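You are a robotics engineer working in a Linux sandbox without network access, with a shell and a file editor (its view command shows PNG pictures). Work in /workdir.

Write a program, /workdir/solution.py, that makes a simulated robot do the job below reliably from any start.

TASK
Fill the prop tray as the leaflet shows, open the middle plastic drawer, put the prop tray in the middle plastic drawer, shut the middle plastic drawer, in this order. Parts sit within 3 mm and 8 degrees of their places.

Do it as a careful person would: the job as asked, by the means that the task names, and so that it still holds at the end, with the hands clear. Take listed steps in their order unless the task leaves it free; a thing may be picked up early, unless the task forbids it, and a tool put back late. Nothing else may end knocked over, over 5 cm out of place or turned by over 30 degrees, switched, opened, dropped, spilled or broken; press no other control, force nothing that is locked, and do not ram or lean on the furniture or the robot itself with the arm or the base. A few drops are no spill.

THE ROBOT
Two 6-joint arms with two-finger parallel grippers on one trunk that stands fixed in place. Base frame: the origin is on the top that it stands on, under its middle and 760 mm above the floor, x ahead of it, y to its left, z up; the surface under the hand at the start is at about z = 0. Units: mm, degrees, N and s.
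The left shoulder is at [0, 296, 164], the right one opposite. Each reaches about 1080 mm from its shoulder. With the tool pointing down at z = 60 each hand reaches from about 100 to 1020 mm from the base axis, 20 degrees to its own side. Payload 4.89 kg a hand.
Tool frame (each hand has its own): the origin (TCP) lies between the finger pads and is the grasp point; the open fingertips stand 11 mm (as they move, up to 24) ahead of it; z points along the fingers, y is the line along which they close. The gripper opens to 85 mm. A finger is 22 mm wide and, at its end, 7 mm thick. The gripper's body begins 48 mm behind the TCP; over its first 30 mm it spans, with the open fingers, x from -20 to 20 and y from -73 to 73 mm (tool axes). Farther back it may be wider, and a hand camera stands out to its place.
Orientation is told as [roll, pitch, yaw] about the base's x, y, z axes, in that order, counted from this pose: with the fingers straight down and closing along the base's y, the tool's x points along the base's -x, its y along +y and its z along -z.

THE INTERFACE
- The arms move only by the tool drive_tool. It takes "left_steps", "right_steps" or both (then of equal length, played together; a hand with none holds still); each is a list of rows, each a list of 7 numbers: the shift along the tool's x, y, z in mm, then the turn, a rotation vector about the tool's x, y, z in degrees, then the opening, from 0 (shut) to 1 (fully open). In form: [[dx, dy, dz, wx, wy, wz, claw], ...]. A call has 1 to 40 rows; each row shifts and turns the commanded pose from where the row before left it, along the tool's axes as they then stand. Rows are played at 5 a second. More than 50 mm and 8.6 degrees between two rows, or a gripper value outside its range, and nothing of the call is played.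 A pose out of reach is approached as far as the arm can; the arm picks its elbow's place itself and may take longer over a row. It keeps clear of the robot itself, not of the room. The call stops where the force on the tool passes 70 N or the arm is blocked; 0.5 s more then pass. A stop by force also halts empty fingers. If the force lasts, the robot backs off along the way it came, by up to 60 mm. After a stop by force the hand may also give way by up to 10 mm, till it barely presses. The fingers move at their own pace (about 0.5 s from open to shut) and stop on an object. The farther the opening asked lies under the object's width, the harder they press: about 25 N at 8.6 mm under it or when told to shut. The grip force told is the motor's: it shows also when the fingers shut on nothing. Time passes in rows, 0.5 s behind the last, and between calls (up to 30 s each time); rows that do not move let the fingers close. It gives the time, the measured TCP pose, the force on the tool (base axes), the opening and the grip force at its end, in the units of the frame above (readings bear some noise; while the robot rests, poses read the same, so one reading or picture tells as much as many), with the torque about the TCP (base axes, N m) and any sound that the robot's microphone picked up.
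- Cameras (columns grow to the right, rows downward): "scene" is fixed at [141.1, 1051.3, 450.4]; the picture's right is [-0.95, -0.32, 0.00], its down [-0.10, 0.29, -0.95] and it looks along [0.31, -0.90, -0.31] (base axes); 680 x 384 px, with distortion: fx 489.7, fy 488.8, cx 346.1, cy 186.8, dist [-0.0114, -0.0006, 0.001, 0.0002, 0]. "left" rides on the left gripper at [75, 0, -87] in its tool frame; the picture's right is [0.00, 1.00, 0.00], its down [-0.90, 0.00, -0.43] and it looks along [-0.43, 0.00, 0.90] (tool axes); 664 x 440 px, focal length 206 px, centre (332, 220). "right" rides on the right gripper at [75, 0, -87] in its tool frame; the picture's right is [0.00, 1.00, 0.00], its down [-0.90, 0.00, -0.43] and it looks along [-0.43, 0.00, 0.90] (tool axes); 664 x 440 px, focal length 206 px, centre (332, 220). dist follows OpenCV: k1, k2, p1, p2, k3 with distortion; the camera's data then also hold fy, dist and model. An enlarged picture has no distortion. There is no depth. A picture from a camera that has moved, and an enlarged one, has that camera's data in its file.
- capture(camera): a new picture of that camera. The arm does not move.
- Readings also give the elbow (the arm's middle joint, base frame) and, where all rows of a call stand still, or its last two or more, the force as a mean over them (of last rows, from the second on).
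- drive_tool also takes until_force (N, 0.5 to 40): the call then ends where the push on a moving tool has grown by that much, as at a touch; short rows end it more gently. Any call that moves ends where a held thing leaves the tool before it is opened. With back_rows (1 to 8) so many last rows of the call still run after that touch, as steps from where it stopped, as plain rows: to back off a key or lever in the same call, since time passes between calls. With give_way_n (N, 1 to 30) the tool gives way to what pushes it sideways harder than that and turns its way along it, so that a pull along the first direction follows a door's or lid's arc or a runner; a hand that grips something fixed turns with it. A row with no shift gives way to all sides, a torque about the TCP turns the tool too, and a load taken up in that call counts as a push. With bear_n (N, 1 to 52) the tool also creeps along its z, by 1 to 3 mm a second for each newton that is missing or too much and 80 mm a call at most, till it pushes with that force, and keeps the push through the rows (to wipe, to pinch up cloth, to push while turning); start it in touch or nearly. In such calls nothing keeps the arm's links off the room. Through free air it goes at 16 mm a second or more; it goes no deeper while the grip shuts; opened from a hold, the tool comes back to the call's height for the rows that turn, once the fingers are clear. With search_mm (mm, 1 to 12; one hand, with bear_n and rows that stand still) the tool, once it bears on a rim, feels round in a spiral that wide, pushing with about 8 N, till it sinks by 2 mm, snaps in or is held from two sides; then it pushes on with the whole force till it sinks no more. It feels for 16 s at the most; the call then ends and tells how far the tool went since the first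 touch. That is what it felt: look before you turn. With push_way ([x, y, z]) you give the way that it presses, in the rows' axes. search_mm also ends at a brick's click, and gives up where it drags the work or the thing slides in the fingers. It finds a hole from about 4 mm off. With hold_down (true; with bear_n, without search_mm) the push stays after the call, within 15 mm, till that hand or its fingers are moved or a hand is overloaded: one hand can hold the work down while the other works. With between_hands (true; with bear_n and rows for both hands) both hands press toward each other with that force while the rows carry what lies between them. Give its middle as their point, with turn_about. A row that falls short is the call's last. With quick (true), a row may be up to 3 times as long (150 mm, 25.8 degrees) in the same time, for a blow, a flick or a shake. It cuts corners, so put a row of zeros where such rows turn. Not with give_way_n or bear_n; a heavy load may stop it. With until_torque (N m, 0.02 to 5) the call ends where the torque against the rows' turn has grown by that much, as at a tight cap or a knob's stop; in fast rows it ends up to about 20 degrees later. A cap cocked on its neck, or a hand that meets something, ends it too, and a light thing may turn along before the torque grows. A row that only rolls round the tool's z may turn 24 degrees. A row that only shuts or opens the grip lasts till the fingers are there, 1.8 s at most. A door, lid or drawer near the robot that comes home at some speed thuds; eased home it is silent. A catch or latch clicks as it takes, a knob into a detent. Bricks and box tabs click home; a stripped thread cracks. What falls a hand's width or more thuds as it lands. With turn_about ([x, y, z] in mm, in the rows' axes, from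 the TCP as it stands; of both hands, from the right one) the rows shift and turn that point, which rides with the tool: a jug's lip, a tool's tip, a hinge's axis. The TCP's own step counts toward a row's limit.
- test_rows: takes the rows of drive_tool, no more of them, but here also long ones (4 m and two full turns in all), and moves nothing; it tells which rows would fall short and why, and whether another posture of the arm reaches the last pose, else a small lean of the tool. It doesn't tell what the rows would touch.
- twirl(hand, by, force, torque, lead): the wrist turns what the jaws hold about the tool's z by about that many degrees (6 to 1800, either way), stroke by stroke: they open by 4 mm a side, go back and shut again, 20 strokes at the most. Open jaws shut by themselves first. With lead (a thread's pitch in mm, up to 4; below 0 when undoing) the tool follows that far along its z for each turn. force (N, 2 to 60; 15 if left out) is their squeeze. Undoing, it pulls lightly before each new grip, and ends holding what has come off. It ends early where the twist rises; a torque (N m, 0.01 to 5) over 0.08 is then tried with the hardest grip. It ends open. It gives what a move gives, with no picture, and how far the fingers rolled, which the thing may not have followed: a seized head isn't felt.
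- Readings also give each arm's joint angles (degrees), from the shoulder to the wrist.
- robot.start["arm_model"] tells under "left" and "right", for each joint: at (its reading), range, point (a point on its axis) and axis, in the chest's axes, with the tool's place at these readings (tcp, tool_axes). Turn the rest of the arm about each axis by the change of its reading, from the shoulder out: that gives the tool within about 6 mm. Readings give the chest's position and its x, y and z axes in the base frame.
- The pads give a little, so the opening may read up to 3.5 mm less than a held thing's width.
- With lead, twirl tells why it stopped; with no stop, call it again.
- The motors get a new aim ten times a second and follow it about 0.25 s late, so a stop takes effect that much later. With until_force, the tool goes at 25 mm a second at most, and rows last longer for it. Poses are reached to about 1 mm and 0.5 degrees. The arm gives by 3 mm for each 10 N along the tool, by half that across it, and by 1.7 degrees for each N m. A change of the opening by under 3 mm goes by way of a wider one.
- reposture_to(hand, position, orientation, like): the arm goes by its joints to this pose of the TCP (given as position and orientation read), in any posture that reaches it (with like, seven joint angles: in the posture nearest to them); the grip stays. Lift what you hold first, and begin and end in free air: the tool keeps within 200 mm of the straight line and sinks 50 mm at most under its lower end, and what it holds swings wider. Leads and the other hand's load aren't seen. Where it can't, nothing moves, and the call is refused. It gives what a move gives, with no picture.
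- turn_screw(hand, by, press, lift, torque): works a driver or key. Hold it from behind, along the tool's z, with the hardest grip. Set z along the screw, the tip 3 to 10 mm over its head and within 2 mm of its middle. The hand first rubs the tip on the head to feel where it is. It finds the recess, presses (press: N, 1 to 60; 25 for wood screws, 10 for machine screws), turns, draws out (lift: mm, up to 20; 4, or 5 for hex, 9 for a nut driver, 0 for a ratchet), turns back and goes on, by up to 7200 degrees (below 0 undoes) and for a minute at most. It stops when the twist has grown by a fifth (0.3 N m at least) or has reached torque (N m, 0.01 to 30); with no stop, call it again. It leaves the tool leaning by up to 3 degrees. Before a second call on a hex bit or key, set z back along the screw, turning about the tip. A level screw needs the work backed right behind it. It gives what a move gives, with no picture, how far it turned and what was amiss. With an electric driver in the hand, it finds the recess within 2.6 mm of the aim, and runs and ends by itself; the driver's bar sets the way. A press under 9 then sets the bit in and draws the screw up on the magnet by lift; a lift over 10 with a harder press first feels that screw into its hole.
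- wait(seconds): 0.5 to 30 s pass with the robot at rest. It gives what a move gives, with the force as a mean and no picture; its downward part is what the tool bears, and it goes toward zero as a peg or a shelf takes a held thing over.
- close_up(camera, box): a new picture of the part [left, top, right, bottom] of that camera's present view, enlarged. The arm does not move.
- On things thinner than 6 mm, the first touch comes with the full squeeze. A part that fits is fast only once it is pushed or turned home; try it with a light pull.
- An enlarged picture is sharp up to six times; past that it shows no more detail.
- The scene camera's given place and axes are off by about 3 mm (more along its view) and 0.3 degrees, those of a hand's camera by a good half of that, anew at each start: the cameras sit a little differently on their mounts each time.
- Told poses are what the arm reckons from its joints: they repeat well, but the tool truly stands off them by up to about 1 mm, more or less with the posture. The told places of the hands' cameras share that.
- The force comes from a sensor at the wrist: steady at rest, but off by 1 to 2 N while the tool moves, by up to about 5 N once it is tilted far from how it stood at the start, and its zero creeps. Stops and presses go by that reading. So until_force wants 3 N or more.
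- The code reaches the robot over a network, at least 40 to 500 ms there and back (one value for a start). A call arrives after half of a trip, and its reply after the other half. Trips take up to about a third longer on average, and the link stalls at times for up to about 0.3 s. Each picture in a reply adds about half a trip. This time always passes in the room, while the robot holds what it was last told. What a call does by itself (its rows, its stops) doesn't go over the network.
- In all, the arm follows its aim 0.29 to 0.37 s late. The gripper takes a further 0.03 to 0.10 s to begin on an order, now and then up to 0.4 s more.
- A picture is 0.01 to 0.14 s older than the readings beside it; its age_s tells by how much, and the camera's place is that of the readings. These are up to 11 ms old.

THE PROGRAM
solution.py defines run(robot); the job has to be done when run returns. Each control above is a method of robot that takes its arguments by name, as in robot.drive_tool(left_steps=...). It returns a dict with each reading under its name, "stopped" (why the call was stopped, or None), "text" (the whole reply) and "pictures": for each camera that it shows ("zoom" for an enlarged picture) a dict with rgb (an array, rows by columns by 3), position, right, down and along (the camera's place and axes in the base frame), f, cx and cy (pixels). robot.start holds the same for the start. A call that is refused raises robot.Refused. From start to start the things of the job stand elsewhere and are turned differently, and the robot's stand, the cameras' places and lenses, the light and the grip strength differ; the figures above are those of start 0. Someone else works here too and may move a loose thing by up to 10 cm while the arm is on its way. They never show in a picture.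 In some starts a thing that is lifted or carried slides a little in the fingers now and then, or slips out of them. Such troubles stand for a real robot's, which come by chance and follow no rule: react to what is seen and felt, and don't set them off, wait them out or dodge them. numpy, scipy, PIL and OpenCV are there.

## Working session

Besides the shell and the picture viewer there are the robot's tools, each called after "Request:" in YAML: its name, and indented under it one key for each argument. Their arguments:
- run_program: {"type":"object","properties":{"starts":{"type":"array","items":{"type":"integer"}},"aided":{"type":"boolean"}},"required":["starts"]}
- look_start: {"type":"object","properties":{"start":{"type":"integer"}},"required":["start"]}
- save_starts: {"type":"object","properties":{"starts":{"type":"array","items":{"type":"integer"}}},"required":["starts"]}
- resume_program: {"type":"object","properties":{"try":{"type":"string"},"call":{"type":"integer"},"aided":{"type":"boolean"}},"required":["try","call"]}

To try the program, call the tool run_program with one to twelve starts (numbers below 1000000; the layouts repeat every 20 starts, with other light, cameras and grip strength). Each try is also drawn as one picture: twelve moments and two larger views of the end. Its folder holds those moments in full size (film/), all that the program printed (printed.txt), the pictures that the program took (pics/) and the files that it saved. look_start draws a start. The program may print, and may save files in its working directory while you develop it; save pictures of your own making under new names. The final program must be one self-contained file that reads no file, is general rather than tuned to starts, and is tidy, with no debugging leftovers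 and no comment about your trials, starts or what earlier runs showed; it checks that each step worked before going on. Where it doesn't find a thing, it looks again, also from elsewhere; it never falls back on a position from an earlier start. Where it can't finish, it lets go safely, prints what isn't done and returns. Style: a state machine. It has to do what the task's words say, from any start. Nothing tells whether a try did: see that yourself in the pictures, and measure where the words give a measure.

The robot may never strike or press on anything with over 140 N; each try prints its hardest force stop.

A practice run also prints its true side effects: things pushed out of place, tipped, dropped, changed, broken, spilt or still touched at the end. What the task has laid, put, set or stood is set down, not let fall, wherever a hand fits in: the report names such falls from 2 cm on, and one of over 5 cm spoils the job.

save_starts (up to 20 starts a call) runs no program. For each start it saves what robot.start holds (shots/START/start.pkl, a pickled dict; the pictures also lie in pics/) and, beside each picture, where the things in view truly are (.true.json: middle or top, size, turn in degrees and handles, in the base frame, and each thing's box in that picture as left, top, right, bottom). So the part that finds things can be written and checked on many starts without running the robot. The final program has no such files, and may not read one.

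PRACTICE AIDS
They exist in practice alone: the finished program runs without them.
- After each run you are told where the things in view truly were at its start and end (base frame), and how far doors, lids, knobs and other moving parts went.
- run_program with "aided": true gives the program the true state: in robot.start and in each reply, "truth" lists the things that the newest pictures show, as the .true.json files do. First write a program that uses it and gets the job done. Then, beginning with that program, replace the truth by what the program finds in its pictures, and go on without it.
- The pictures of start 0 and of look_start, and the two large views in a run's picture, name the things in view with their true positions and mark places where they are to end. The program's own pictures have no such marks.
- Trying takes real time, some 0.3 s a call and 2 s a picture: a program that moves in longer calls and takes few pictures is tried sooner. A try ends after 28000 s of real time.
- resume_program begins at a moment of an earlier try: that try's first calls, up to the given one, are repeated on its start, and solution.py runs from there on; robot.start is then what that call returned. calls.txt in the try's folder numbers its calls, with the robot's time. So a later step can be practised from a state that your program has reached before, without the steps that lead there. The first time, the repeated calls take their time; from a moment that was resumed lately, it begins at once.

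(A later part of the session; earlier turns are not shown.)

```bash
cd /workdir && cat src/25_find.py src/30_arm.py
```

```text
# ---------------------------------------------------------------- finding things

def mesh(xs, ys):
    return box(xs, ys, (0,)).reshape(len(xs), len(ys), 3)


CELL = 5.0
GRID = mesh(np.arange(40, 1100, CELL), np.arange(-900, 900, CELL))  # the table top


def chart(views, paint, z, grid):
    """A map from above: where the point at height z shows the paint in every view that sees it."""
    shown, seen = np.ones(grid.shape[:2], np.float32), np.zeros(grid.shape[:2], bool)
    for view in views:
        pixels = view.project(grid + z * UP)
        visible = view.sample(view.open, pixels) > 0.99
        shown = np.where(visible, np.minimum(shown, view.sample(view.paint(paint), pixels)), shown)
        seen |= visible
    return np.where(seen, shown, np.float32(0.5))


def frame(xs, ys, z, count=5):
    """Points round a level rectangle."""
    return np.vstack([box(np.linspace(*xs, count), ys, (z,)), box(xs, np.linspace(*ys, count)[1:-1], (z,))])


def scan(views, paint, inside, outside, yaws, grid=GRID):
    """Poses that put the inside points on the paint and the outside points off it, the likeliest first."""
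    probes = [(point, 1 / len(inside)) for point in inside] + [(point, -1 / len(outside)) for point in outside]
    rim, cell, (rows, columns) = 90, length(grid[1, 0] - grid[0, 0]), grid.shape[:2]
    charts = {z: np.pad(chart(views, paint, z, grid), rim) for z in {point[2] for point, _ in probes}}
    found = []
    for yaw in yaws:
        score, spin = np.zeros((rows, columns), np.float32), turn(z=yaw)
        for point, weight in probes:
            i, j = np.round(apply(spin, point)[:2] / cell).astype(int) + rim
            score += weight * charts[point[2]][i:i + rows, j:j + columns]
        best = np.unravel_index(score.argmax(), score.shape)
        found.append((score[best], flat(*grid[best][:2], yaw)))
    return [pose for score, pose in sorted(found, key=lambda item: -item[0]) if score > 0.3]


def best_fit(views, hulls, paint, starts, least, **options):
    """The pose that fits best from any of the starts, or None if its support is under `least`."""
    fits = [fit_outline(views, hulls, paint, start, **options) for start in starts]
    fits = [fit for fit in fits if fit.support >= least and fit.seen > 0.12]
    return max(fits, key=lambda fit: fit.support).pose if fits else None


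def find_cabinet(views):
    inside = box((35, 120), (-122, -60, 0, 60, 122), (40, 160, 270))
    outside = np.vstack([box((-5,), np.linspace(-120, 120, 7), (30,)), box((20,), (-150, 150), (30, 160, 270)),
                         box((70, 120), (-155, 155), (30, 270))])
    starts = scan(views, "white", inside, outside, range(-110, 111, 5))[:3]
    return best_fit(views, CABINET_BODY, "white", starts, 0.35, reach=25)


def find_leaflet(views):
    inside = np.vstack([box((z * 153 / 259,), np.linspace(-200, 200, 7), (z,)) for z in (10, 110, 245)])
    outside = np.vstack([box((z * 153 / 259,), (-235, 235), (z,)) for z in (10, 110, 245)]
                        + [box((-20,), np.linspace(-200, 200, 5), (10, 110))])
    starts = scan(views, "white", inside, outside, range(-90, 91, 5))[:3]
    return best_fit(views, LEAFLET_SHEET, "white", starts, 0.3, reach=25, within=3)


def find_rack(views):
    inside = box(np.linspace(-56, 56, 5), np.linspace(-56, 56, 6), (12,))
    starts = scan(views, "wood", inside, frame((-82, 82), (-78, 78), 12), range(0, 180, 6))[:4]
    return best_fit(views, RACK_BODY, "wood", starts, 0.4, reach=12)


def spine_contrast(views, tray):
    """How plainly the tray's off-centre spine shows where this pose has it."""
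    strip = apply(tray, box(np.arange(13, 34), (-75, -65, -55, -45, 45, 55, 65, 75), (22,))).reshape(21, 8, 3)
    total = 0.0
    for view in views:
        pixels = view.project(strip)
        if view.sample(view.open, pixels).min() > 0.99:
            total += np.median(view.sample(view.shades["blueness"], pixels), axis=1).std()
    return total


def fit_tray(views, start, hidden=(), slack=ON_TABLE):
    """Fit the tray's rim; the foot of its wall is lost in shadow."""
    return fit_outline(views, TRAY_BODY, "coolness", start, slack, 12, hidden, above=TRAY_RIM - 1)


def find_tray(views, known=None):
    """The tray on the table.  Its outline is the same after a half turn: the spine or the known pose decides."""
    starts = scan(views, "thing", frame((-98, 98), (-80, 80), 15, 7), frame((-122, 122), (-104, 104), 15),
                  range(0, 180, 6))[:3]
    tray = best_fit(views, TRAY_BODY, "slate", starts, 0.5, reach=15)
    if tray is None:
        return None
    both = (tray, tray @ turn(z=180))
    if known is None:
        whole = [view for view in views if view.sample(view.open, view.project(apply(tray, TRAY_BODY[0]))).min() > 0.99]
        return max(both, key=lambda pose: spine_contrast(whole or views, pose))
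    return max(both, key=lambda pose: pose[:3, 0] @ known[:3, 0])


def top_face(kind):
    return (kind.points[kind.points[:, 2] > 0],)


def fit_part(views, kind, start, slack=ON_TABLE, reach=8.0, hidden=()):
    """Fit a divider's bright top face, or a toy's outline but for its foot, which is lost in shadow."""
    if kind in STRIPS:
        return fit_outline(views, top_face(kind), "blueness", start, slack, reach, hidden, 0.6)
    if kind is POD:
        fits = [fit_outline(views, kind.hulls, paint, start, (*slack[:5], 0), reach, hidden, 1.2)
                for paint in ("lid", "blueness")]
        return max(fits, key=lambda fit: fit.support)
    return fit_outline(views, kind.hulls, kind.paint, start, slack, reach, hidden, 1.2, 4 - kind.size[2] / 2)


def overlap(view, kind, pose, patch, hidden):
    """How well a pose explains a patch of paint, from 0 to 1; the blurred edge does not count."""
    cover = view.cover(kind.hulls, pose) & view.open & ~hidden
    core, halo = ndimage.binary_erosion(cover, iterations=2), ndimage.binary_dilation(cover)
    return (core & patch).sum() / max(core.sum(), 1) * (halo & patch).sum() / patch.sum()


def find_toys(views, kind, screens):
    """The poses of the toys of a kind that lie on the table; `screens` are hulls that hide or mimic them."""
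    found, height = [], kind.size[2] / 2
    for view in views:
        hidden = view.cover(screens, grow=1)
        paint = ndimage.binary_fill_holes(ndimage.binary_closing(view.paint(kind.paint))) & view.open & ~hidden
        _, labels, stats, _ = cv2.connectedComponentsWithStats(paint.astype(np.uint8))
        for label in np.flatnonzero(stats[1:, cv2.CC_STAT_AREA] >= 20) + 1:
            patch = labels == label
            spots = view.lift(np.argwhere(patch)[:, ::-1], height + kind.points[:, 2].mean())[:, :2]
            middle, area = spots.mean(axis=0), cv2.contourArea(cv2.convexHull(spots.astype(np.float32)))
            if not 0.25 < area / (kind.size[0] * kind.size[1]) < 2.5 or length(middle) > 1100:
                continue
            axis = np.linalg.eigh(np.cov(spots.T))[1][:, 1]
            for extra in {360: (0, 180), 180: (0, 60, 120), 1: (0,)}[kind.period]:
                start = flat(*middle, np.degrees(np.arctan2(axis[1], axis[0])) + extra, height)
                fit = fit_part([view], kind, start, reach=14, hidden=screens)
                merit = fit.support * overlap(view, kind, fit.pose, patch, hidden)
                if merit > 0.5:
                    steepness = (view.pose[2, 3] - height) / apart(view.pose, fit.pose)
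                    found.append((merit * steepness * min(fit.seen, 0.5), fit.pose))
    poses = []
    for _, pose in sorted(found, key=lambda item: -item[0]):
        if all(apart(pose, other) > 35 for other in poses):
            poses.append(pose)
    return poses


def fit_divider(views, kind, start, slack=(3, 3, 0, 0, 0, 2), reach=4.0, hidden=()):
    """Fit a divider that stands on edge, beginning at the brightest line near the start."""
    lines = apply(start, box(np.linspace(-0.4, 0.4, 15) * kind.size[0], np.arange(-24, 25) * reach / 12, (10,)))
    profile = sum(np.median(view.sample(view.shades["blueness"], view.project(lines.reshape(15, -1, 3))), axis=0) for view in views)
    ridge = -ndimage.gaussian_filter1d(profile, 15 / reach, order=2)[12:-12]
    return fit_part(views, kind, start @ shift(y=(ridge.argmax() - 12) * reach / 12), slack, reach, hidden)


def find_dividers(view, rack):
    """The kinds and poses of the dividers that stand in the rack."""
    found = []
    for y in (-45, 0, 45):
        for kind in (LONG, SHORT):
            fit = fit_divider([view], kind, rack @ shift(0, y, 22), reach=6)
            if fit.support > 0.8 and fit.seen > 0.7:
                found.append((kind, fit.pose))
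                break
    return found


def find_stray(views, kind, spot, screens):
    """A part near a spot, on whatever it has come to rest and however it lies.  Returns its form and pose, or None."""
    grid, found = mesh(*(np.arange(at - 170, at + 170, 1.5) for at in spot[:2])), []
    for view in views:
        view.open &= ~view.cover(screens, grow=1)
    for form, floor in itertools.product({kind, TOPPLED.get(kind, kind)}, (0, TRAY_FLOOR, RACK_TOP, TRAY_RIM, 32)):
        face = top_face(form)[0] if form in STRIPS else form.points
        middle, (x, y, _) = floor + form.size[2] / 2, np.array(form.size) / 2
        z = middle + face[:, 2].mean()
        inside = box(np.linspace(3 - x, x - 3, 12), {-y // 2 + 1, 0, y // 2}, (z,))
        outside = frame((-x - 4, x + 4), (-y - 4, y + 4), z, 6)
        for pose in scan(views, form.paint, inside, outside, range(0, min(form.period, 180), 2), grid)[:3]:
            for extra in range(0, form.period, 180):
                level = fit_part(views, form, pose @ flat(0, 0, extra, middle), reach=min(2 * y, 10))
                free = fit_part(views, form, level.pose, (30, 30, 10, 15 * (form in STRIPS), 10, 30), min(2 * y, 8))
                found += [(fit.support * min(1, fit.seen + 0.5) + bonus, form, fit.pose)
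                          for fit, bonus in ((level, 0.06), (free, 0))]
    merit, form, pose = max(found, key=lambda item: item[0], default=(0, None, None))
    print("   stray", [(round(m, 2), f.size[2], *np.round(p[:3, 3], 1)) for m, f, p in sorted(found, key=lambda item: -item[0])[:1]])
    return (form, shift(z=max(0, form.size[2] / 2 - pose[2, 3])) @ pose) if merit > 0.6 else None


# ---------------------------------------------------------------- the arms and what they keep clear of

def cross(a, b):
    return np.array([a[1] * b[2] - a[2] * b[1], a[2] * b[0] - a[0] * b[2], a[0] * b[1] - a[1] * b[0]])


def balls(points, radius):
    """Rows of x, y, z and radius."""
    return np.column_stack([points, np.broadcast_to(radius, len(points))])


def moved(pose, spheres):
    return balls(apply(pose, spheres[:, :3]), spheres[:, 3])


def hand_balls(gap):
    """The gripper with its camera, in the tool's frame."""
    half, tip, knuckle = gap / 2, tip_reach(gap), -68 - gap / 4
    finger = [(7, half + 3.5, tip - 4, 4), (4, half + 6.5, tip - 13, 7), (4, half + 6.5, tip - 27, 7),
              (8, half + 8, tip - 47, 12), (6, half + 22, tip - 50, 10),
              (5, half / 2 + 41, (tip - 50 + knuckle) / 2, 11), (3, 54 + gap / 12, knuckle, 13)]
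    body = [(0, -18, -78, 27), (0, 18, -78, 27), (0, 0, -118, 41), (0, 0, -150, 41), (0, 0, -182, 42),
            (0, 0, -214, 42), (82, 0, -101, 24), (52, 0, -116, 14), (-42, 0, -96, 20), (-42, 0, -116, 20)]
    return np.array([(a * x, b * y, z, r) for x, y, z, r in finger for a in (-1, 1) for b in (-1, 1)] + body)


class Arm:
    """One arm, worked out as a right arm (the left one is its mirror image)."""

    def __init__(self, model, chest):
        points = np.array(model["point"]) + chest
        across = np.array(model["axis"][1])
        self.base = points[0]
        self.mirror = np.array([1.0, -np.sign(self.base[1]), 1.0])
        sideways = (points - self.base) @ across
        planar = points - np.outer(sideways, across)
        self.shoulder_side, self.elbow_side, self.wrist_side = np.abs(sideways[[1, 3, 5]])
        self.upper, self.fore = length(planar[3] - planar[1]), length(planar[4] - planar[3])
        to_tcp = np.array(model["tcp"]) + chest - points[5]
        self.wrist, self.tool = abs(to_tcp @ model["axis"][5]), abs(to_tcp @ model["axis"][6])
        self.limits = np.delete(np.array(model["range"], float), 2, axis=0) + (2, -2)
        self.limits[2, 0], self.limits[4] = 10, (20, 145)  # short of stretching out and of folding the wrist up
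        self.flipped = False  # whether the wrist stands over a level tool, instead of hanging under it

    def posture(self, pose):
        """The arm as balls with its tool at this pose, and the least travel left in a joint; None if out of reach."""
        x, z = pose[:3, 0] * self.mirror, pose[:3, 2] * self.mirror
        hub = (pose[:3, 3] - self.base) * self.mirror - self.tool * z
        radius = np.hypot(hub[0], hub[1])
        if radius < self.wrist_side + 30:
            return None
        pan = np.arctan2(hub[1], hub[0]) - np.arcsin(self.wrist_side / radius)
        out, side = np.array([np.cos(pan), np.sin(pan), 0.0]), np.array([-np.sin(pan), np.cos(pan), 0.0])
        link = unit(cross(side, z) if self.flipped else cross(z, side))
        wrist = hub - self.wrist * link
        r, h = wrist @ out, wrist[2]
        cosine = (r * r + h * h - self.upper ** 2 - self.fore ** 2) / (2 * self.upper * self.fore)
        if abs(cosine) > 1:
            return None
        bend = np.arccos(cosine)
        lean = np.arctan2(r, h) - np.arctan2(self.fore * np.sin(bend), self.upper + self.fore * cosine)
        joints = np.degrees([pan, lean, bend, lean + bend + np.arctan2(link[2], link @ out),
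                             np.arccos(z @ side), np.arctan2(cross(link, -x) @ z, link @ -x)])
        travel = min((joints - self.limits[:, 0]).min(), (self.limits[:, 1] - joints).min())
        elbow = self.upper * (np.sin(lean) * out + np.cos(lean) * UP)
        knee = r * out + h * UP + self.elbow_side * side
        chain = np.vstack([
            balls([hub, hub - 22 * z, (hub + wrist) / 2, wrist - 20 * link, (wrist + knee) / 2, knee - 20 * side], 50),
            balls(np.linspace(knee, elbow + self.elbow_side * side, 8), (46, 46, 46, 46, 46, 46, 52, 70)),
            balls(np.linspace(elbow, 0 * UP, 6) + self.shoulder_side * side, (78, 58, 58, 58, 58, 78)),
            balls([0 * UP, -100 * UP], 78)])
        return balls(chain[:, :3] * self.mirror + self.base, chain[:, 3]), travel


def spacing(first, second):
    """The least room between two sets of balls."""
    return (np.linalg.norm(first[:, None, :3] - second[:, :3], axis=2) - first[:, 3:] - second[:, 3]).min()


class Solid:
    """A convex obstacle."""
    FACETS = np.array([unit(v) for v in itertools.product(range(-2, 3), repeat=3) if 2 in np.abs(v)])

    def __init__(self, points, pose=np.eye(4)):
        self.normals = np.vstack([self.FACETS, ConvexHull(points).equations[:, :3]]) @ pose[:3, :3].T
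        self.offsets = (apply(pose, points) @ self.normals.T).max(axis=0)

    def distances(self, points):
        return (points @ self.normals.T - self.offsets).max(axis=1)

    def spacing(self, spheres):
        return (self.distances(spheres[:, :3]) - spheres[:, 3]).min()


def leeway(solids, spheres, poses):
    """The least room between any of the solids and these balls at any of the poses."""
    spheres = np.vstack([moved(pose, spheres) for pose in poses])
    return min(solid.spacing(spheres) for solid in solids)


CAMERA_POSTS = {"post": box((50, 225), (-780, -600), (0, 530)),  # they stand by the robot's trunk
                "mast": box((-200, 15), (-25, 25), (0, 900)),
                "foot": np.vstack([box((-200, 68), (-28, 28), (0, 86)), box((-35, 35), (-50, 50), (0, 48))])}
CLUTTER_TOP = 68.0  # nothing loose on the table is higher
NO_LOAD = np.zeros((0, 4))


def lean_and_twist(pose):
    """A tool's pose as a turn about the upright, followed by a lean (a rotation vector)."""
    axis = cross(-UP, pose[:3, 2])
    lean = unit(axis) * np.degrees(np.arctan2(length(axis), -pose[2, 2]))
    return lean, yaw_of(turn(*-lean) @ pose @ DOWN)


def shares(rows, ease=0):
    """How much of a way is done after each row; easing in and out takes so many rows more."""
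    count = int(max(np.ceil(rows), 1)) + ease
    paces = np.minimum(np.minimum(np.arange(count) + 1, count - np.arange(count)), ease + 1)
    return np.cumsum(paces) / paces.sum()


def blend(start, goal, share):
    return shift(*(goal - start)[:3, 3] * share) @ start @ turn(*rotation_of(inverse(start) @ goal) * share)


def straight(start, goal, step=30.0, angle=7.0):
    """Poses from start (left out) to goal."""
    return [blend(start, goal, share) for share in shares(max(apart(start, goal) / step, askew(start, goal) / angle))]


def swing(start, goal, centre, long_way):
    """Poses that lead round a centre from start (left out) to goal, easing in and out."""
    ends = []
    for pose in (start, goal):
        x, y, _ = pose[:3, 3] - centre
        lean, twist = lean_and_twist(pose)
        ends.append(np.array([np.hypot(x, y), np.arctan2(y, x), pose[2, 3], twist, *lean]))
    change = ends[1] - ends[0]
    change[3] = wrap(change[3]) - long_way * np.copysign(360, wrap(change[3]))
    far = length(change[:3] * (1, max(ends[0][0], ends[1][0]), 1))
    poses = []
    for share in shares(max(far / 40, (abs(change[3]) + length(change[4:])) / 8), 1):
        radius, bearing, z, twist, *lean = ends[0] + share * change
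        poses.append(shift(centre[0] + radius * np.cos(bearing), centre[1] + radius * np.sin(bearing), z)
                     @ turn(*lean) @ turn(z=twist) @ DOWN)
    return poses


class Room:
    """Tells where one hand may be, with its fingers as they stand and what it holds, and finds it a way."""

    def __init__(self, arm, other_arm, solids, gap=FULL_GAP, load=NO_LOAD):
        self.arm, self.other_arm, self.solids = arm, other_arm, list(solids)
        self.hand = np.vstack([hand_balls(gap), load])
        self.ground = CLUTTER_TOP  # the level that the wrist keeps over

    def lowest(self, pose):
        return (self.hand[:, :3] @ pose[2, :3] - self.hand[:, 3]).min() + pose[2, 3]

    def raised(self, pose, floor):
        return shift(z=max(0.0, floor - self.lowest(pose))) @ pose

    def clearance(self, pose):
        """The least room round hand and arm; the arm is asked for more, since it is known less well."""
        posture = self.arm.posture(pose)
        if posture is None:
            return -np.inf
        (arm, travel), hand = posture, moved(pose, self.hand)
        body = np.vstack([hand, arm + (0, 0, 0, 5)])
        return min(3 * travel, spacing(body, self.other_arm) - 20, spacing(hand, arm[6:]), spacing(arm[:6], arm[14:]),
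                   (arm[:6, 2] - arm[:6, 3]).min() - self.ground, *(solid.spacing(body) for solid in self.solids))

    def allows(self, poses, margin=8.0, floor=-np.inf):
        return all(self.lowest(pose) >= floor and self.clearance(pose) >= margin for pose in poses)

    def route(self, start, goal, floor=CLUTTER_TOP):
        """Poses that lead up, over and down from start to goal, as low as there is room; None if there are none."""
        if self.clearance(goal) < 0:
            return None
        tightest = min(self.clearance(start), self.clearance(goal), 24.0)
        margin = max(min(tightest / 2, tightest - 2), -15.0)
        twists = [lean_and_twist(pose)[1] for pose in (start, goal)]
        detours = [[]] + [[flat(x, np.copysign(y, self.arm.base[1]), twist) @ DOWN for twist in twists]
                          for x, y in ((360, 170), (420, 0))]
        for stops, extra in itertools.product(detours, (6, 60, 140, 240, 330)):
            corners = [self.raised(pose, floor + extra) for pose in (start, *stops, goal)]
            path, descent = straight(start, corners[0]), straight(corners[-1], goal)
            if not self.allows(path + descent, margin):
                continue
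            for a, b in zip(corners, corners[1:]):
                legs = (swing(a, b, self.arm.base, long_way) for long_way in (False, True))
                leg = next((leg for leg in legs if self.allows(leg, margin, floor)), None)
                if leg is None:
                    break
                path += leg
            else:
                return path + descent
        return None
```

```bash
cd /workdir && cat src/40_rig.py src/45_scene.py; sed -n 1,300p src/50_job.py
```

```text
# ---------------------------------------------------------------- driving the robot

class Rig:
    """The robot, with its latest readings."""

    def __init__(self, robot):
        self.robot, self.reading = robot, robot.start
        self.arms = {hand: Arm(robot.start["arm_model"][hand], robot.start["chest position"]) for hand in HANDS}
        self.mount = dict.fromkeys(HANDS, Fit(MOUNT, 0.4, 0.0))
        self.aim = {hand: self.pose(hand) for hand in HANDS}  # the commanded pose, as far as it can be reckoned
        self.doubt = dict.fromkeys(HANDS, 1.0)                # the variance of its position
        self.opening = dict.fromkeys(HANDS, FULL_GAP)

    def pose(self, hand):
        pose = shift(*self.reading[hand + "_position"])
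        pose[:3, :3] = Rotation.from_euler("xyz", self.reading[hand + "_orientation"], degrees=True).as_matrix()
        return pose @ DOWN

    def gap(self, hand):
        return float(np.clip(self.reading[hand + "_finger_gap"], 0, FULL_GAP))

    def holds(self, hand):
        return self.gap(hand) > self.opening[hand] + 1.5

    def follow(self, hand, poses, **options):
        """Play a path.  Returns why it was stopped, or None."""
        steps = [inverse(a) @ b for a, b in zip([self.aim[hand]] + poses, poses)]
        rows = [[*map(float, step[:3, 3]), *map(float, rotation_of(step)), self.opening[hand] / FULL_GAP]
                for step in steps]
        for first in range(0, len(rows), 40):
            self.reading = self.robot.drive_tool(**{hand + "_steps": rows[first:first + 40]}, **options)
            if self.reading["stopped"]:
                break
        self._reckon(hand, self.pose(hand) if "bear_n" in options else poses[-1])
        return self.reading["stopped"]

    def _reckon(self, hand, goal):
        """The joints stick and slip round the commanded pose: making up for all of that would only double it."""
        pose = self.pose(hand)
        print("     off", np.round([*(pose - goal)[:3, 3], *rotation_of(pose @ inverse(goal))], 1))
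        if self.reading["stopped"] or apart(pose, goal) > 6:
            self.aim[hand], self.doubt[hand] = pose, 0.05
            return
        doubt = self.doubt[hand] + 0.005 + (0.002 * apart(self.aim[hand], goal)) ** 2
        share = doubt / (doubt + 0.12)
        self.aim[hand], self.doubt[hand] = blend(goal, pose, 0.15), doubt * (1 - share)
        self.aim[hand][:3, 3] = blend(goal, pose, share)[:3, 3]

    def move(self, hand, goal, step=15.0, **options):
        return self.follow(hand, straight(self.aim[hand], goal, step, min(step, 7.0)), **options)

    def glide(self, hand, poses, step=10.0, **options):
        """Play a path slowly, easing to a halt at its corners and wherever a call has to end."""
        path = [self.aim[hand]] + poses
        legs = [np.hstack([(b - a)[:3, 3], 4 * rotation_of(b @ inverse(a))]) / step for a, b in zip(path, poses)]
        marks = np.cumsum([0] + [length(leg) for leg in legs])
        corners = (mark for mark, a, b in zip(marks[1:], legs, legs[1:]) if unit(a) @ unit(b) < 0.8)
        halts = [0, *(mark for mark in corners if 0.5 < mark < marks[-1] - 0.5), marks[-1]]
        for begin, end in zip(halts, halts[1:]):
            cuts = np.linspace(begin, end, int((end - begin) / 36) + 2)
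            for a, b in zip(cuts, cuts[1:]):
                places = np.interp(a + (b - a) * shares(b - a, 3), marks, np.arange(len(path)) * (1 - 1e-9))
                if self.follow(hand, [blend(path[int(at)], path[int(at) + 1], at % 1) for at in places], **options):
                    return self.reading["stopped"]
        return None

    def rest(self, hand, rows=2, **options):
        self.follow(hand, [self.aim[hand]] * rows, **options)

    def grip(self, hand, gap):
        self.opening[hand] = float(np.clip(gap, 0, FULL_GAP))
        self.rest(hand)

    def flip_wrist(self, hand):
        """Change to the wrist's other posture, with the tool where it is."""
        *arm, pitch, swivel, roll = self.reading[hand + "_joint angles"]
        self.reading = self.robot.reposture_to(
            hand=hand, position=self.reading[hand + "_position"], orientation=self.reading[hand + "_orientation"],
            like=[*arm, pitch - float(np.copysign(180, swivel)), -swivel, wrap(roll + 180)])
        self.aim[hand], self.arms[hand].flipped = self.pose(hand), self.reading[hand + "_joint angles"][5] < 0

    def look(self, hand, points=None):
        """A view from a hand's camera, enlarged to the given points if there are any."""
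        if self.opening[hand] == FULL_GAP and self.mount[hand].support < 0.7:
            self._calibrate(hand)
        if points is not None:
            local = apply(inverse(self.pose(hand) @ MOUNT), points)
            pixels = np.clip(LENS_CENTRE + LENS_F * local[:, :2] / np.maximum(local[:, 2:], 1), 0, 2 * LENS_CENTRE)
            share = max(((np.ptp(pixels, axis=0) / 2 + 6) / LENS_CENTRE).max(), 1 / 5)
            if share < 0.9:
                half = LENS_CENTRE * share
                middle = np.clip((pixels.min(axis=0) + pixels.max(axis=0)) / 2, half, 2 * LENS_CENTRE - half)
                part = [int(round(v)) for v in (*(middle - half), *(middle + half))]
                return self._view(hand, self.robot.close_up(camera=hand, box=part)["pictures"]["zoom"])
        return self._view(hand, self.robot.capture(camera=hand)["pictures"][hand])

    def _calibrate(self, hand):
        """Learn where the camera sits, unless the open fingers were made out better before another background."""
        fit = fit_mount(self.robot.close_up(camera=hand, box=FINGER_BOX)["pictures"]["zoom"])
        print("   mount", hand, np.round([*(fit.pose - MOUNT)[:3, 3], fit.support], 2))
        best = max(fit, self.mount[hand], key=lambda fit: fit.support)
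        self.mount[hand] = Fit(best.pose, best.support + 0.02, best.seen)

    def _view(self, hand, picture):
        return View(picture, self.mount[hand].pose, self.gap(hand))


# ---------------------------------------------------------------- what is known of the table

@dataclass(frozen=True, eq=False)
class Place:
    """Where the leaflet has a part, in the tray's frame."""
    kind: Kind
    x: float
    y: float

    @property
    def pose(self):
        return shift(self.x, self.y, TRAY_FLOOR + self.kind.size[2] / 2)


LEAFLET = (Place(LONG, -41, 28.8), Place(LONG, -41, -28.8),
           Place(SHORT, 64, -28.8),
           Place(EGGPLANT, -41, 0), Place(PEPPER, -41, 57.6), Place(CARROT, -41, -57.6),
           Place(BAR, 64, 0), Place(POD, 64, 57.6), Place(LEMON, 64, -57.6))


class Scene:
    """Where the things have been seen, and the room that they leave."""

    def __init__(self):
        self.views = []   # of the whole table
        self.cabinet = self.leaflet = self.rack = self.tray = None
        self.drawer_out = 0.0
        self.stock = {}   # kind: poses of the loose parts
        self.spares = []  # poses of the doubles that are left alone
        self.filled = {}  # place: how the part lies in it

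    def furniture(self):
        """The tall obstacles, by name."""
        solids = {name: Solid(points) for name, points in CAMERA_POSTS.items()}
        if self.leaflet is not None:
            solids["leaflet"] = Solid(LEAFLET_STAND, self.leaflet)
        if self.cabinet is not None:
            drawer = self.cabinet @ shift(-self.drawer_out)
            solids.update(cabinet=Solid(CABINET_SHELL, self.cabinet), handle=Solid(HANDLE, drawer),
                          low_handle=Solid(LOW_HANDLE, self.cabinet), top_handle=Solid(TOP_HANDLE, self.cabinet))
            if self.drawer_out > 5:
                solids["drawer"] = Solid(np.vstack([DRAWER_RIM, DRAWER_RIM - 66 * UP]), drawer)
        return solids

    def settled_parts(self):
        """Hulls of the parts in the tray and in the rack."""
        parts = [(place.kind, self.tray @ place.pose) for place in self.filled]
        parts += [(kind, pose) for kind in DIVIDERS for pose in self.stock.get(kind, [])]
        return [apply(pose, kind.body) for kind, pose in parts]

    def fittings(self):
        """The low obstacles whose shape is known: the tray and the rack, with what is in them."""
        return [Solid(*RACK_BODY, self.rack @ shift(z=-2)), *(Solid(hull) for hull in self.settled_parts()),
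                *(Solid(wall, self.tray) for wall in (*TRAY_WALLS, TAB_BODY))]

    def screens(self):
        """Hulls of what hides or mimics the parts: the cabinet, the leaflet and the blocks under the cabinet."""
        blocks = [apply(self.cabinet, box((-8, 60), (side * 78, side * 160), (0, 30))) for side in (-1, 1)]
        return [apply(self.cabinet, CABINET_SHELL), apply(self.leaflet, LEAFLET_STAND), *blocks]

    def under_cabinet(self, points):
        x, y, _ = apply(inverse(self.cabinet), points).T
        return bool(np.any((x > 22) & (np.abs(y) < 90)))

    def crowding(self, points, taken):
        """How many of these points may meet unknown things; `taken` is the hull of the part that is wanted."""
        free = points[:, 2] > CLUTTER_TOP
        free |= (np.abs(apply(inverse(self.rack), points)[:, :2]) < (84, 78)).all(axis=1)
        free |= (np.abs(apply(inverse(self.tray), points)[:, :2]) < (124, 106)).all(axis=1)
        known = [(taken, -np.inf), (apply(self.rack, box((-72, 72), (-66, 66), (0, 33))), 35),
                 (apply(self.tray, box((-109, 109), (-91, 91), (0, 40))), 57)]
        for view in self.views:
            pixels = view.project(points)
            free |= view.sample(view.paint("table") & view.open, pixels) > 0.5
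            for hull, top in known:
                polygon = cv2.convexHull(view.project(hull).astype(np.float32))
                free |= (points[:, 2] > top) & [cv2.pointPolygonTest(polygon, tuple(at), False) > 0 for at in pixels]
        return int(np.sum(~free))

    def free_spots(self, radius, near):
        """Points with bare table all round them, the nearest first."""
        bare = np.max([view.sample(view.paint("table") & view.open, view.project(GRID)) for view in self.views], axis=0)
        bare[(np.abs(apply(inverse(self.tray), GRID)[..., :2]) < (110, 92)).all(axis=2)] = 0
        space = ndimage.distance_transform_edt(bare > 0.5) * CELL
        return sorted(GRID[::3, ::3][space[::3, ::3] > radius], key=lambda spot: length(spot - near))


# ---------------------------------------------------------------- the job

CELL_WIDTH = 54.6                 # between two dividers
TRAVEL = 205.0                    # how far the drawer is pulled out
PULL_POINT = shift(-2, 0, 185.7)  # in the cabinet's frame, with the drawer shut
PUSH_POINT = shift(-5, 0, 179)    # likewise
TRAY_STOWED = shift(120, 0, 122)  # likewise
TRAY_TAB = shift(23, 0, 30)       # where the fingertips end when they hold the tray

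REST = {"left": flat(380, 430, 0, 400) @ DOWN, "right": flat(400, -380, 0, 400) @ DOWN}
LOOKOUTS = (((340, 240, 0), (560, 215, 0)),  # rounds of x, y to the hand's own side, and twist
            ((420, 130, -45), (620, 300, 40)),
            ((400, 420, 45), (660, 110, -70)))
PATIENCE = 60  # states that may pass without progress


class State(Enum):
    SURVEY = auto()
    INSPECT = auto()
    PICK = auto()
    PLACE = auto()
    ADJUST = auto()
    OPEN = auto()
    STOW = auto()
    SHUT = auto()
    RECOVER = auto()
    SEARCH = auto()
    DRAW_OUT = auto()
    SLIDE_CLEAR = auto()
    HAND_OVER = auto()
    SET_ASIDE = auto()
    WITHDRAW = auto()
    END = auto()


@dataclass
class Grasp:
    hand: str
    kind: Kind
    thing: np.ndarray     # the thing's pose before it is taken
    tool: np.ndarray      # the tool's pose in the thing's frame
    width: float          # the thing's width between the fingers
    gap: float            # their opening on the way in
    direct: bool = False  # whether the thing can go to its place in this grasp

    @property
    def load(self):
        """The thing as balls in the tool's frame."""
        radius = max(self.kind.size[1:]) / 2
        reach = max(self.kind.size[0] / 2 - radius + 5, 0)
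        return moved(inverse(self.tool), balls(box(np.linspace(-reach, reach, 5), (0,), (0,)), radius))


def bounds(kind, pose, margin):
    return apply(pose, block(*(np.array(kind.size) + 2 * margin)))


def nearest_turn(kind, pose, like):
    """Of the poses in which a thing looks the same, the one that is turned most like another."""
    return pose @ turn(z=round(yaw_of(inverse(pose) @ like) / kind.period) * kind.period)


def width_across(kind, spin):
    return kind.size[0] if spin % 180 == 90 else kind.width


def tool_on(kind, spin, slide=0.0, pitch=0.0, roll=0.0, higher=0.0):
    """A tool's pose in the frame of the thing that it holds."""
    return (shift(kind.grip_x + slide, 0, higher) @ turn(z=spin) @ turn(x=roll) @ turn(y=pitch) @ DOWN
            @ shift(z=-kind.grip_z - tip_reach(width_across(kind, spin))))


def tips_on(kind, tool):
    """The tool at the height at which its shut fingertips lie on top of the thing."""
    return at_height(tool, kind.size[2] / 2 + tip_reach(0))


def holds_on(kind):
    """The ways to hold a thing, the plainest first: pitch, roll, spin, slide along it and extra height."""
    if kind in STRIPS:
        end = kind.size[0] / 2 - 11
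        slides = (20, -20, end, -end) if kind is TOPPLED[SHORT] else (0, end / 2, -end / 2, end, -end)
        return itertools.product((0,), (0,), (0, 180), slides, (0,))
    return itertools.product((0, -20, 20, -35, 35, -50, 50), (0,) if kind in (BAR, POD) else (0, -15, 15, -30, 30),
                             range(0, 360, {POD: 30, BAR: 90}.get(kind, 180)),
                             (0, -16, 16) if kind is BAR else (0,), (0,) if kind is BAR else (0, 6))


def backed_off(pose, height=100.0):
    """The pose on the tool's own axis from which it comes in."""
    return pose @ shift(z=min((height - pose[2, 3]) / min(pose[2, 2], -0.3), 0))


def sloped(slope):
    """The tool pointing along x and so far below level, with its camera on top."""
    return turn(y=slope - 90) @ DOWN @ turn(z=180)


def pinch_on(kind, thing, heading, slope, bite):
    """The tool's pose and opening for taking a flat thing by its near end, with the fingers along the table."""
    x, y, _ = np.array(kind.size) / 2
    edge, corners = (apply(inverse(heading) @ thing, points)
                     for points in (frame((-x, x), (-y, y), 0, 60), box((-x, x), (-y, y), (0,))))
    depth = np.sort(corners[:, 0])[1] + bite
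    sides = edge[edge[:, 0] < depth + 2, 1]
    gap = min(np.ptp(sides) + 8, FULL_GAP)
    height = 5.5 + 6.2 * np.cos(np.radians(slope)) - 4.7 * np.sin(np.radians(slope))
    tips = heading @ shift(depth, (sides.min() + sides.max()) / 2, height)
    return tips @ sloped(slope) @ shift(z=-tip_reach(gap)), gap


UNDERSIDE = np.vstack([box((-48,), range(-21, 22, 7), (-90, -125)),  # of the gripper, away from its camera
                       box((-45,), range(-30, 31, 10), (-150, -200, -245))])


def finger_skin(gap):
    """Points on the outside of the fingers and their links, in the tool's frame."""
    half, tip = gap / 2, tip_reach(gap)
    side = np.vstack([box((-12, 0, 12), (half + 3, half + 9), (tip,)), box((-11, 11), (half + 15,), (tip - 9, tip - 26)),
                      box((-14, 0, 14), (half + 22, half + 34), (tip - 41,)), box((-12, 12), (half + 40,), (tip - 54,))])
    return np.vstack([side, side * (1, -1, 1)])


class Job:
    """The state machine.  Each state is a method that returns the next state, or raises Trouble."""

    def __init__(self, robot):
        self.rig, self.scene = Rig(robot), Scene()
        self.hand = "right"  # the hand at work
        self.place = None    # the place that is being filled
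        self.grasp = None    # how its part is held
        self.lost = {}       # kind: the spot near which a part has gone astray
        self.stray = None    # the form and pose of such a part, once it is found
        self.missed = []     # tool poses at which a grasp has failed
        self.nudges = dict.fromkeys(LEAFLET, 0)
        self.visits = dict.fromkeys(State, 0)  # since the last progress
        self.stowed = self.shut = False

    def run(self, state=State.SURVEY):
        steps = {State.SURVEY: self.survey, State.INSPECT: self.inspect, State.PICK: self.pick,
                 State.PLACE: self.put_in_place, State.ADJUST: self.adjust, State.OPEN: self.open_drawer,
                 State.STOW: self.stow, State.SHUT: self.shut_drawer, State.RECOVER: self.recover,
                 State.SEARCH: self.search, State.DRAW_OUT: self.draw_out, State.SLIDE_CLEAR: self.slide_clear,
                 State.HAND_OVER: self.hand_over, State.SET_ASIDE: self.set_aside, State.WITHDRAW: self.withdraw}
        progress = 0
        while state is not State.END:
            if len(self.scene.filled) + self.stowed > progress:
                progress, self.visits = len(self.scene.filled) + self.stowed, dict.fromkeys(State, 0)
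            if sum(self.visits.values()) > PATIENCE:
                state = State.WITHDRAW
            self.visits[state] += 1
            print("   state", state.name)
            try:
                state = steps[state]()
            except (Trouble, self.rig.robot.Refused) as trouble:
                print(f"{state.name}: {trouble}")
                state = State.END if state is State.WITHDRAW else State.RECOVER
        self.report()

    def report(self):
        filled = self.scene.filled
        undone = [f"the {place.kind.name} is not in its place" for place in LEAFLET
                  if place not in filled or length(filled[place][:2, 3]) > 3 or abs(yaw_of(filled[place])) > 8]
        if not self.stowed:
            undone.append("the tray is not in the drawer")
        if self.scene.drawer_out and not self.shut:
            undone.append("the drawer is not shut")
        print("Not done: " + "; ".join(undone) if undone else "The job is done.")

    # ---- moving about

    def room(self, hand, gap=None, load=NO_LOAD, without=(), other_at=None):
        rig, other = self.rig, OTHER[hand]
        pose = rig.pose(other) if other_at is None else other_at
        posture = rig.arms[other].posture(pose)
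        other_arm = np.vstack([moved(pose, hand_balls(rig.gap(other))), posture[0] if posture else NO_LOAD])
        solids = [solid for name, solid in self.scene.furniture().items() if name not in without]
        return Room(rig.arms[hand], other_arm, solids, rig.gap(hand) if gap is None else gap, load)

    def free_room(self, hand, gap, **options):
        """The room that a hand has once the other one rests."""
        return self.room(hand, gap, other_at=REST[OTHER[hand]], **options)

    def can_bring(self, hand, goal, gap=FULL_GAP):
        return self.free_room(hand, gap).route(self.rig.pose(hand), goal) is not None

    def travel(self, hand, goal, load=NO_LOAD):
        floor = 340.0 if self.scene.cabinet is None or self.scene.leaflet is None else CLUTTER_TOP
        path = self.room(hand, load=load).route(self.rig.aim[hand], goal, floor)
        if path is None:
            raise Trouble(f"no way for the {hand} hand")
        self.expect_free(self.rig.follow(hand, path))

    def park(self, hand):
        if apart(self.rig.pose(hand), REST[hand]) > 10:
            self.travel(hand, REST[hand])

    def bring(self, hand, goal, gap=FULL_GAP):
        """Take an empty hand to a pose, with the other one out of its way."""
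        self.park(OTHER[hand])
        self.hand = hand
        if self.rig.opening[hand] != gap:
            self.rig.grip(hand, gap)
        self.travel(hand, goal)

    def turn_wrist(self, hand, flipped):
        """Flip the wrist or flip it back, high over the table and with the tool pointing across the arm."""
        if self.rig.arms[hand].flipped != flipped:
            self.bring(hand, flat(580, 60 * SIDE[hand], -55 * SIDE[hand], 480) @ sloped(10) @ turn(z=-90 * SIDE[hand]))
            self.rig.flip_wrist(hand)
        if self.rig.arms[hand].flipped != flipped:
            raise Trouble("the wrist has not turned over")

    def bring_camera(self, poses):
        """Bring either hand to the first of these poses that there is room for."""
        for pose, hand in itertools.product(poses, (self.hand, OTHER[self.hand])):
            if self.free_room(hand, FULL_GAP).allows([pose]) and self.can_bring(hand, pose):
                return self.bring(hand, pose)
        raise Trouble("no camera can be brought to look")

    def hover(self, points, twists):
        """Bring a camera over the first point that there is room for, with the TCP at that height."""
        self.bring_camera([shift(*point) @ turn(z=twist) @ shift(MOUNT[0, 3]) @ DOWN
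                           for point in points for twist in twists])

    @staticmethod
    def expect_free(stopped):
        if stopped:
            raise Trouble(stopped)

    def expect_held(self):
        if not self.rig.holds(self.hand):
            raise Trouble(f"the {self.grasp.kind.name} has slipped out")

    def feel_to(self, goal, step=5.0, force=5.0):
        """Move in a straight line where nothing should be in the way."""
        self.expect_free(self.rig.move(self.hand, goal, step, until_force=force))

    def come_down(self, pose, heights):
        """Go down to a pose in stages: each makes up for what the arm lagged behind in the one before."""
        for height in heights:
            self.feel_to(shift(z=height) @ pose)

    def touch_down(self, pose, force=4.0):
        """Lower the fingertips until they press on something.  Returns how far over the pose they meet it."""
        self.rig.move(self.hand, shift(z=2) @ pose, 5, until_force=6)
        self.rig.rest(self.hand, 8, bear_n=force)
        return (self.rig.pose(self.hand) - pose)[2, 3]

    def set_down(self, pose):
        """Lower what is held the last bit, until it rests; ease the grip, let go and draw back."""
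        rig, hand = self.rig, self.hand
        if rig.move(hand, shift(z=0.3) @ pose, 1.2, until_force=3):
            rig.move(hand, shift(z=0.8) @ rig.aim[hand])
        print("   set", (rig.pose(hand) - pose)[:3, 3])
        if rig.opening[hand] < rig.gap(hand) - 8:
            rig.grip(hand, rig.gap(hand) - 3.5)
        self.let_go(3.3)

    def let_go(self, wider):
        rig, hand = self.rig, self.hand
        rig.grip(hand, max(rig.gap(hand) + wider, 12))
        self.grasp = None
        self.expect_free(rig.move(hand, rig.aim[hand] @ shift(z=-50), 7))

    def drag(self, start, end):
        """Slide a flat thing along under the shut fingertips, where they cannot get round it."""
        rig, hand = self.rig, self.hand
        self.bring(hand, start @ shift(z=-60), 0)
        if self.touch_down(start) > 4:
            raise Trouble("something is in the way of the fingertips")
        rig.move(hand, at_height(end, rig.aim[hand][2, 3]), 1 + apart(start, end) / 25, bear_n=5)
        self.expect_free(rig.move(hand, shift(z=6) @ rig.aim[hand], 2))
        self.expect_free(rig.move(hand, rig.aim[hand] @ shift(z=-55)))

    # ---- looking round

    def survey(self):
        """Look over the whole table; where that has not helped, also from elsewhere."""
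        scene, rounds, views = self.scene, self.visits[State.SURVEY], []
        for hand in sorted(HANDS, key=lambda hand: abs(self.rig.pose(hand)[1, 3])):
            self.park(hand)
        for hand, (x, y, twist) in itertools.product(HANDS, LOOKOUTS[0] + LOOKOUTS[1 + rounds % 2] * (rounds > 1)):
            self.bring(hand, flat(x, SIDE[hand] * y, SIDE[hand] * twist, 400) @ DOWN)
            views.append(self.rig.look(hand))
        scene.views = views
        if scene.cabinet is None or scene.leaflet is None:
            scene.cabinet, scene.leaflet = find_cabinet(views), find_leaflet(views)
            if scene.cabinet is None or scene.leaflet is None:
                raise Trouble("the cabinet or the leaflet is not to be seen")
            scene.cabinet = find_cabinet([*views, self.look_down_front()])
        rack, tray = find_rack(views), find_tray(views, scene.tray if scene.filled else None)
        if rack is None or tray is None or scene.cabinet is None:
            raise Trouble("the rack, the tray or the cabinet is not to be seen")
        scene.rack, scene.tray = rack, tray
        wanted = {place.kind for place in LEAFLET if place not in scene.filled}
        screens = [*scene.screens(), apply(tray, box((-106, 106), (-88, 88), (0, 45)))]
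        scene.stock = {kind: find_toys(views, kind, screens) for kind in wanted if kind not in DIVIDERS}
        if wanted.intersection(DIVIDERS):
            self.hover([rack[:3, 3] + 300 * UP], (0, 45, -45))
```

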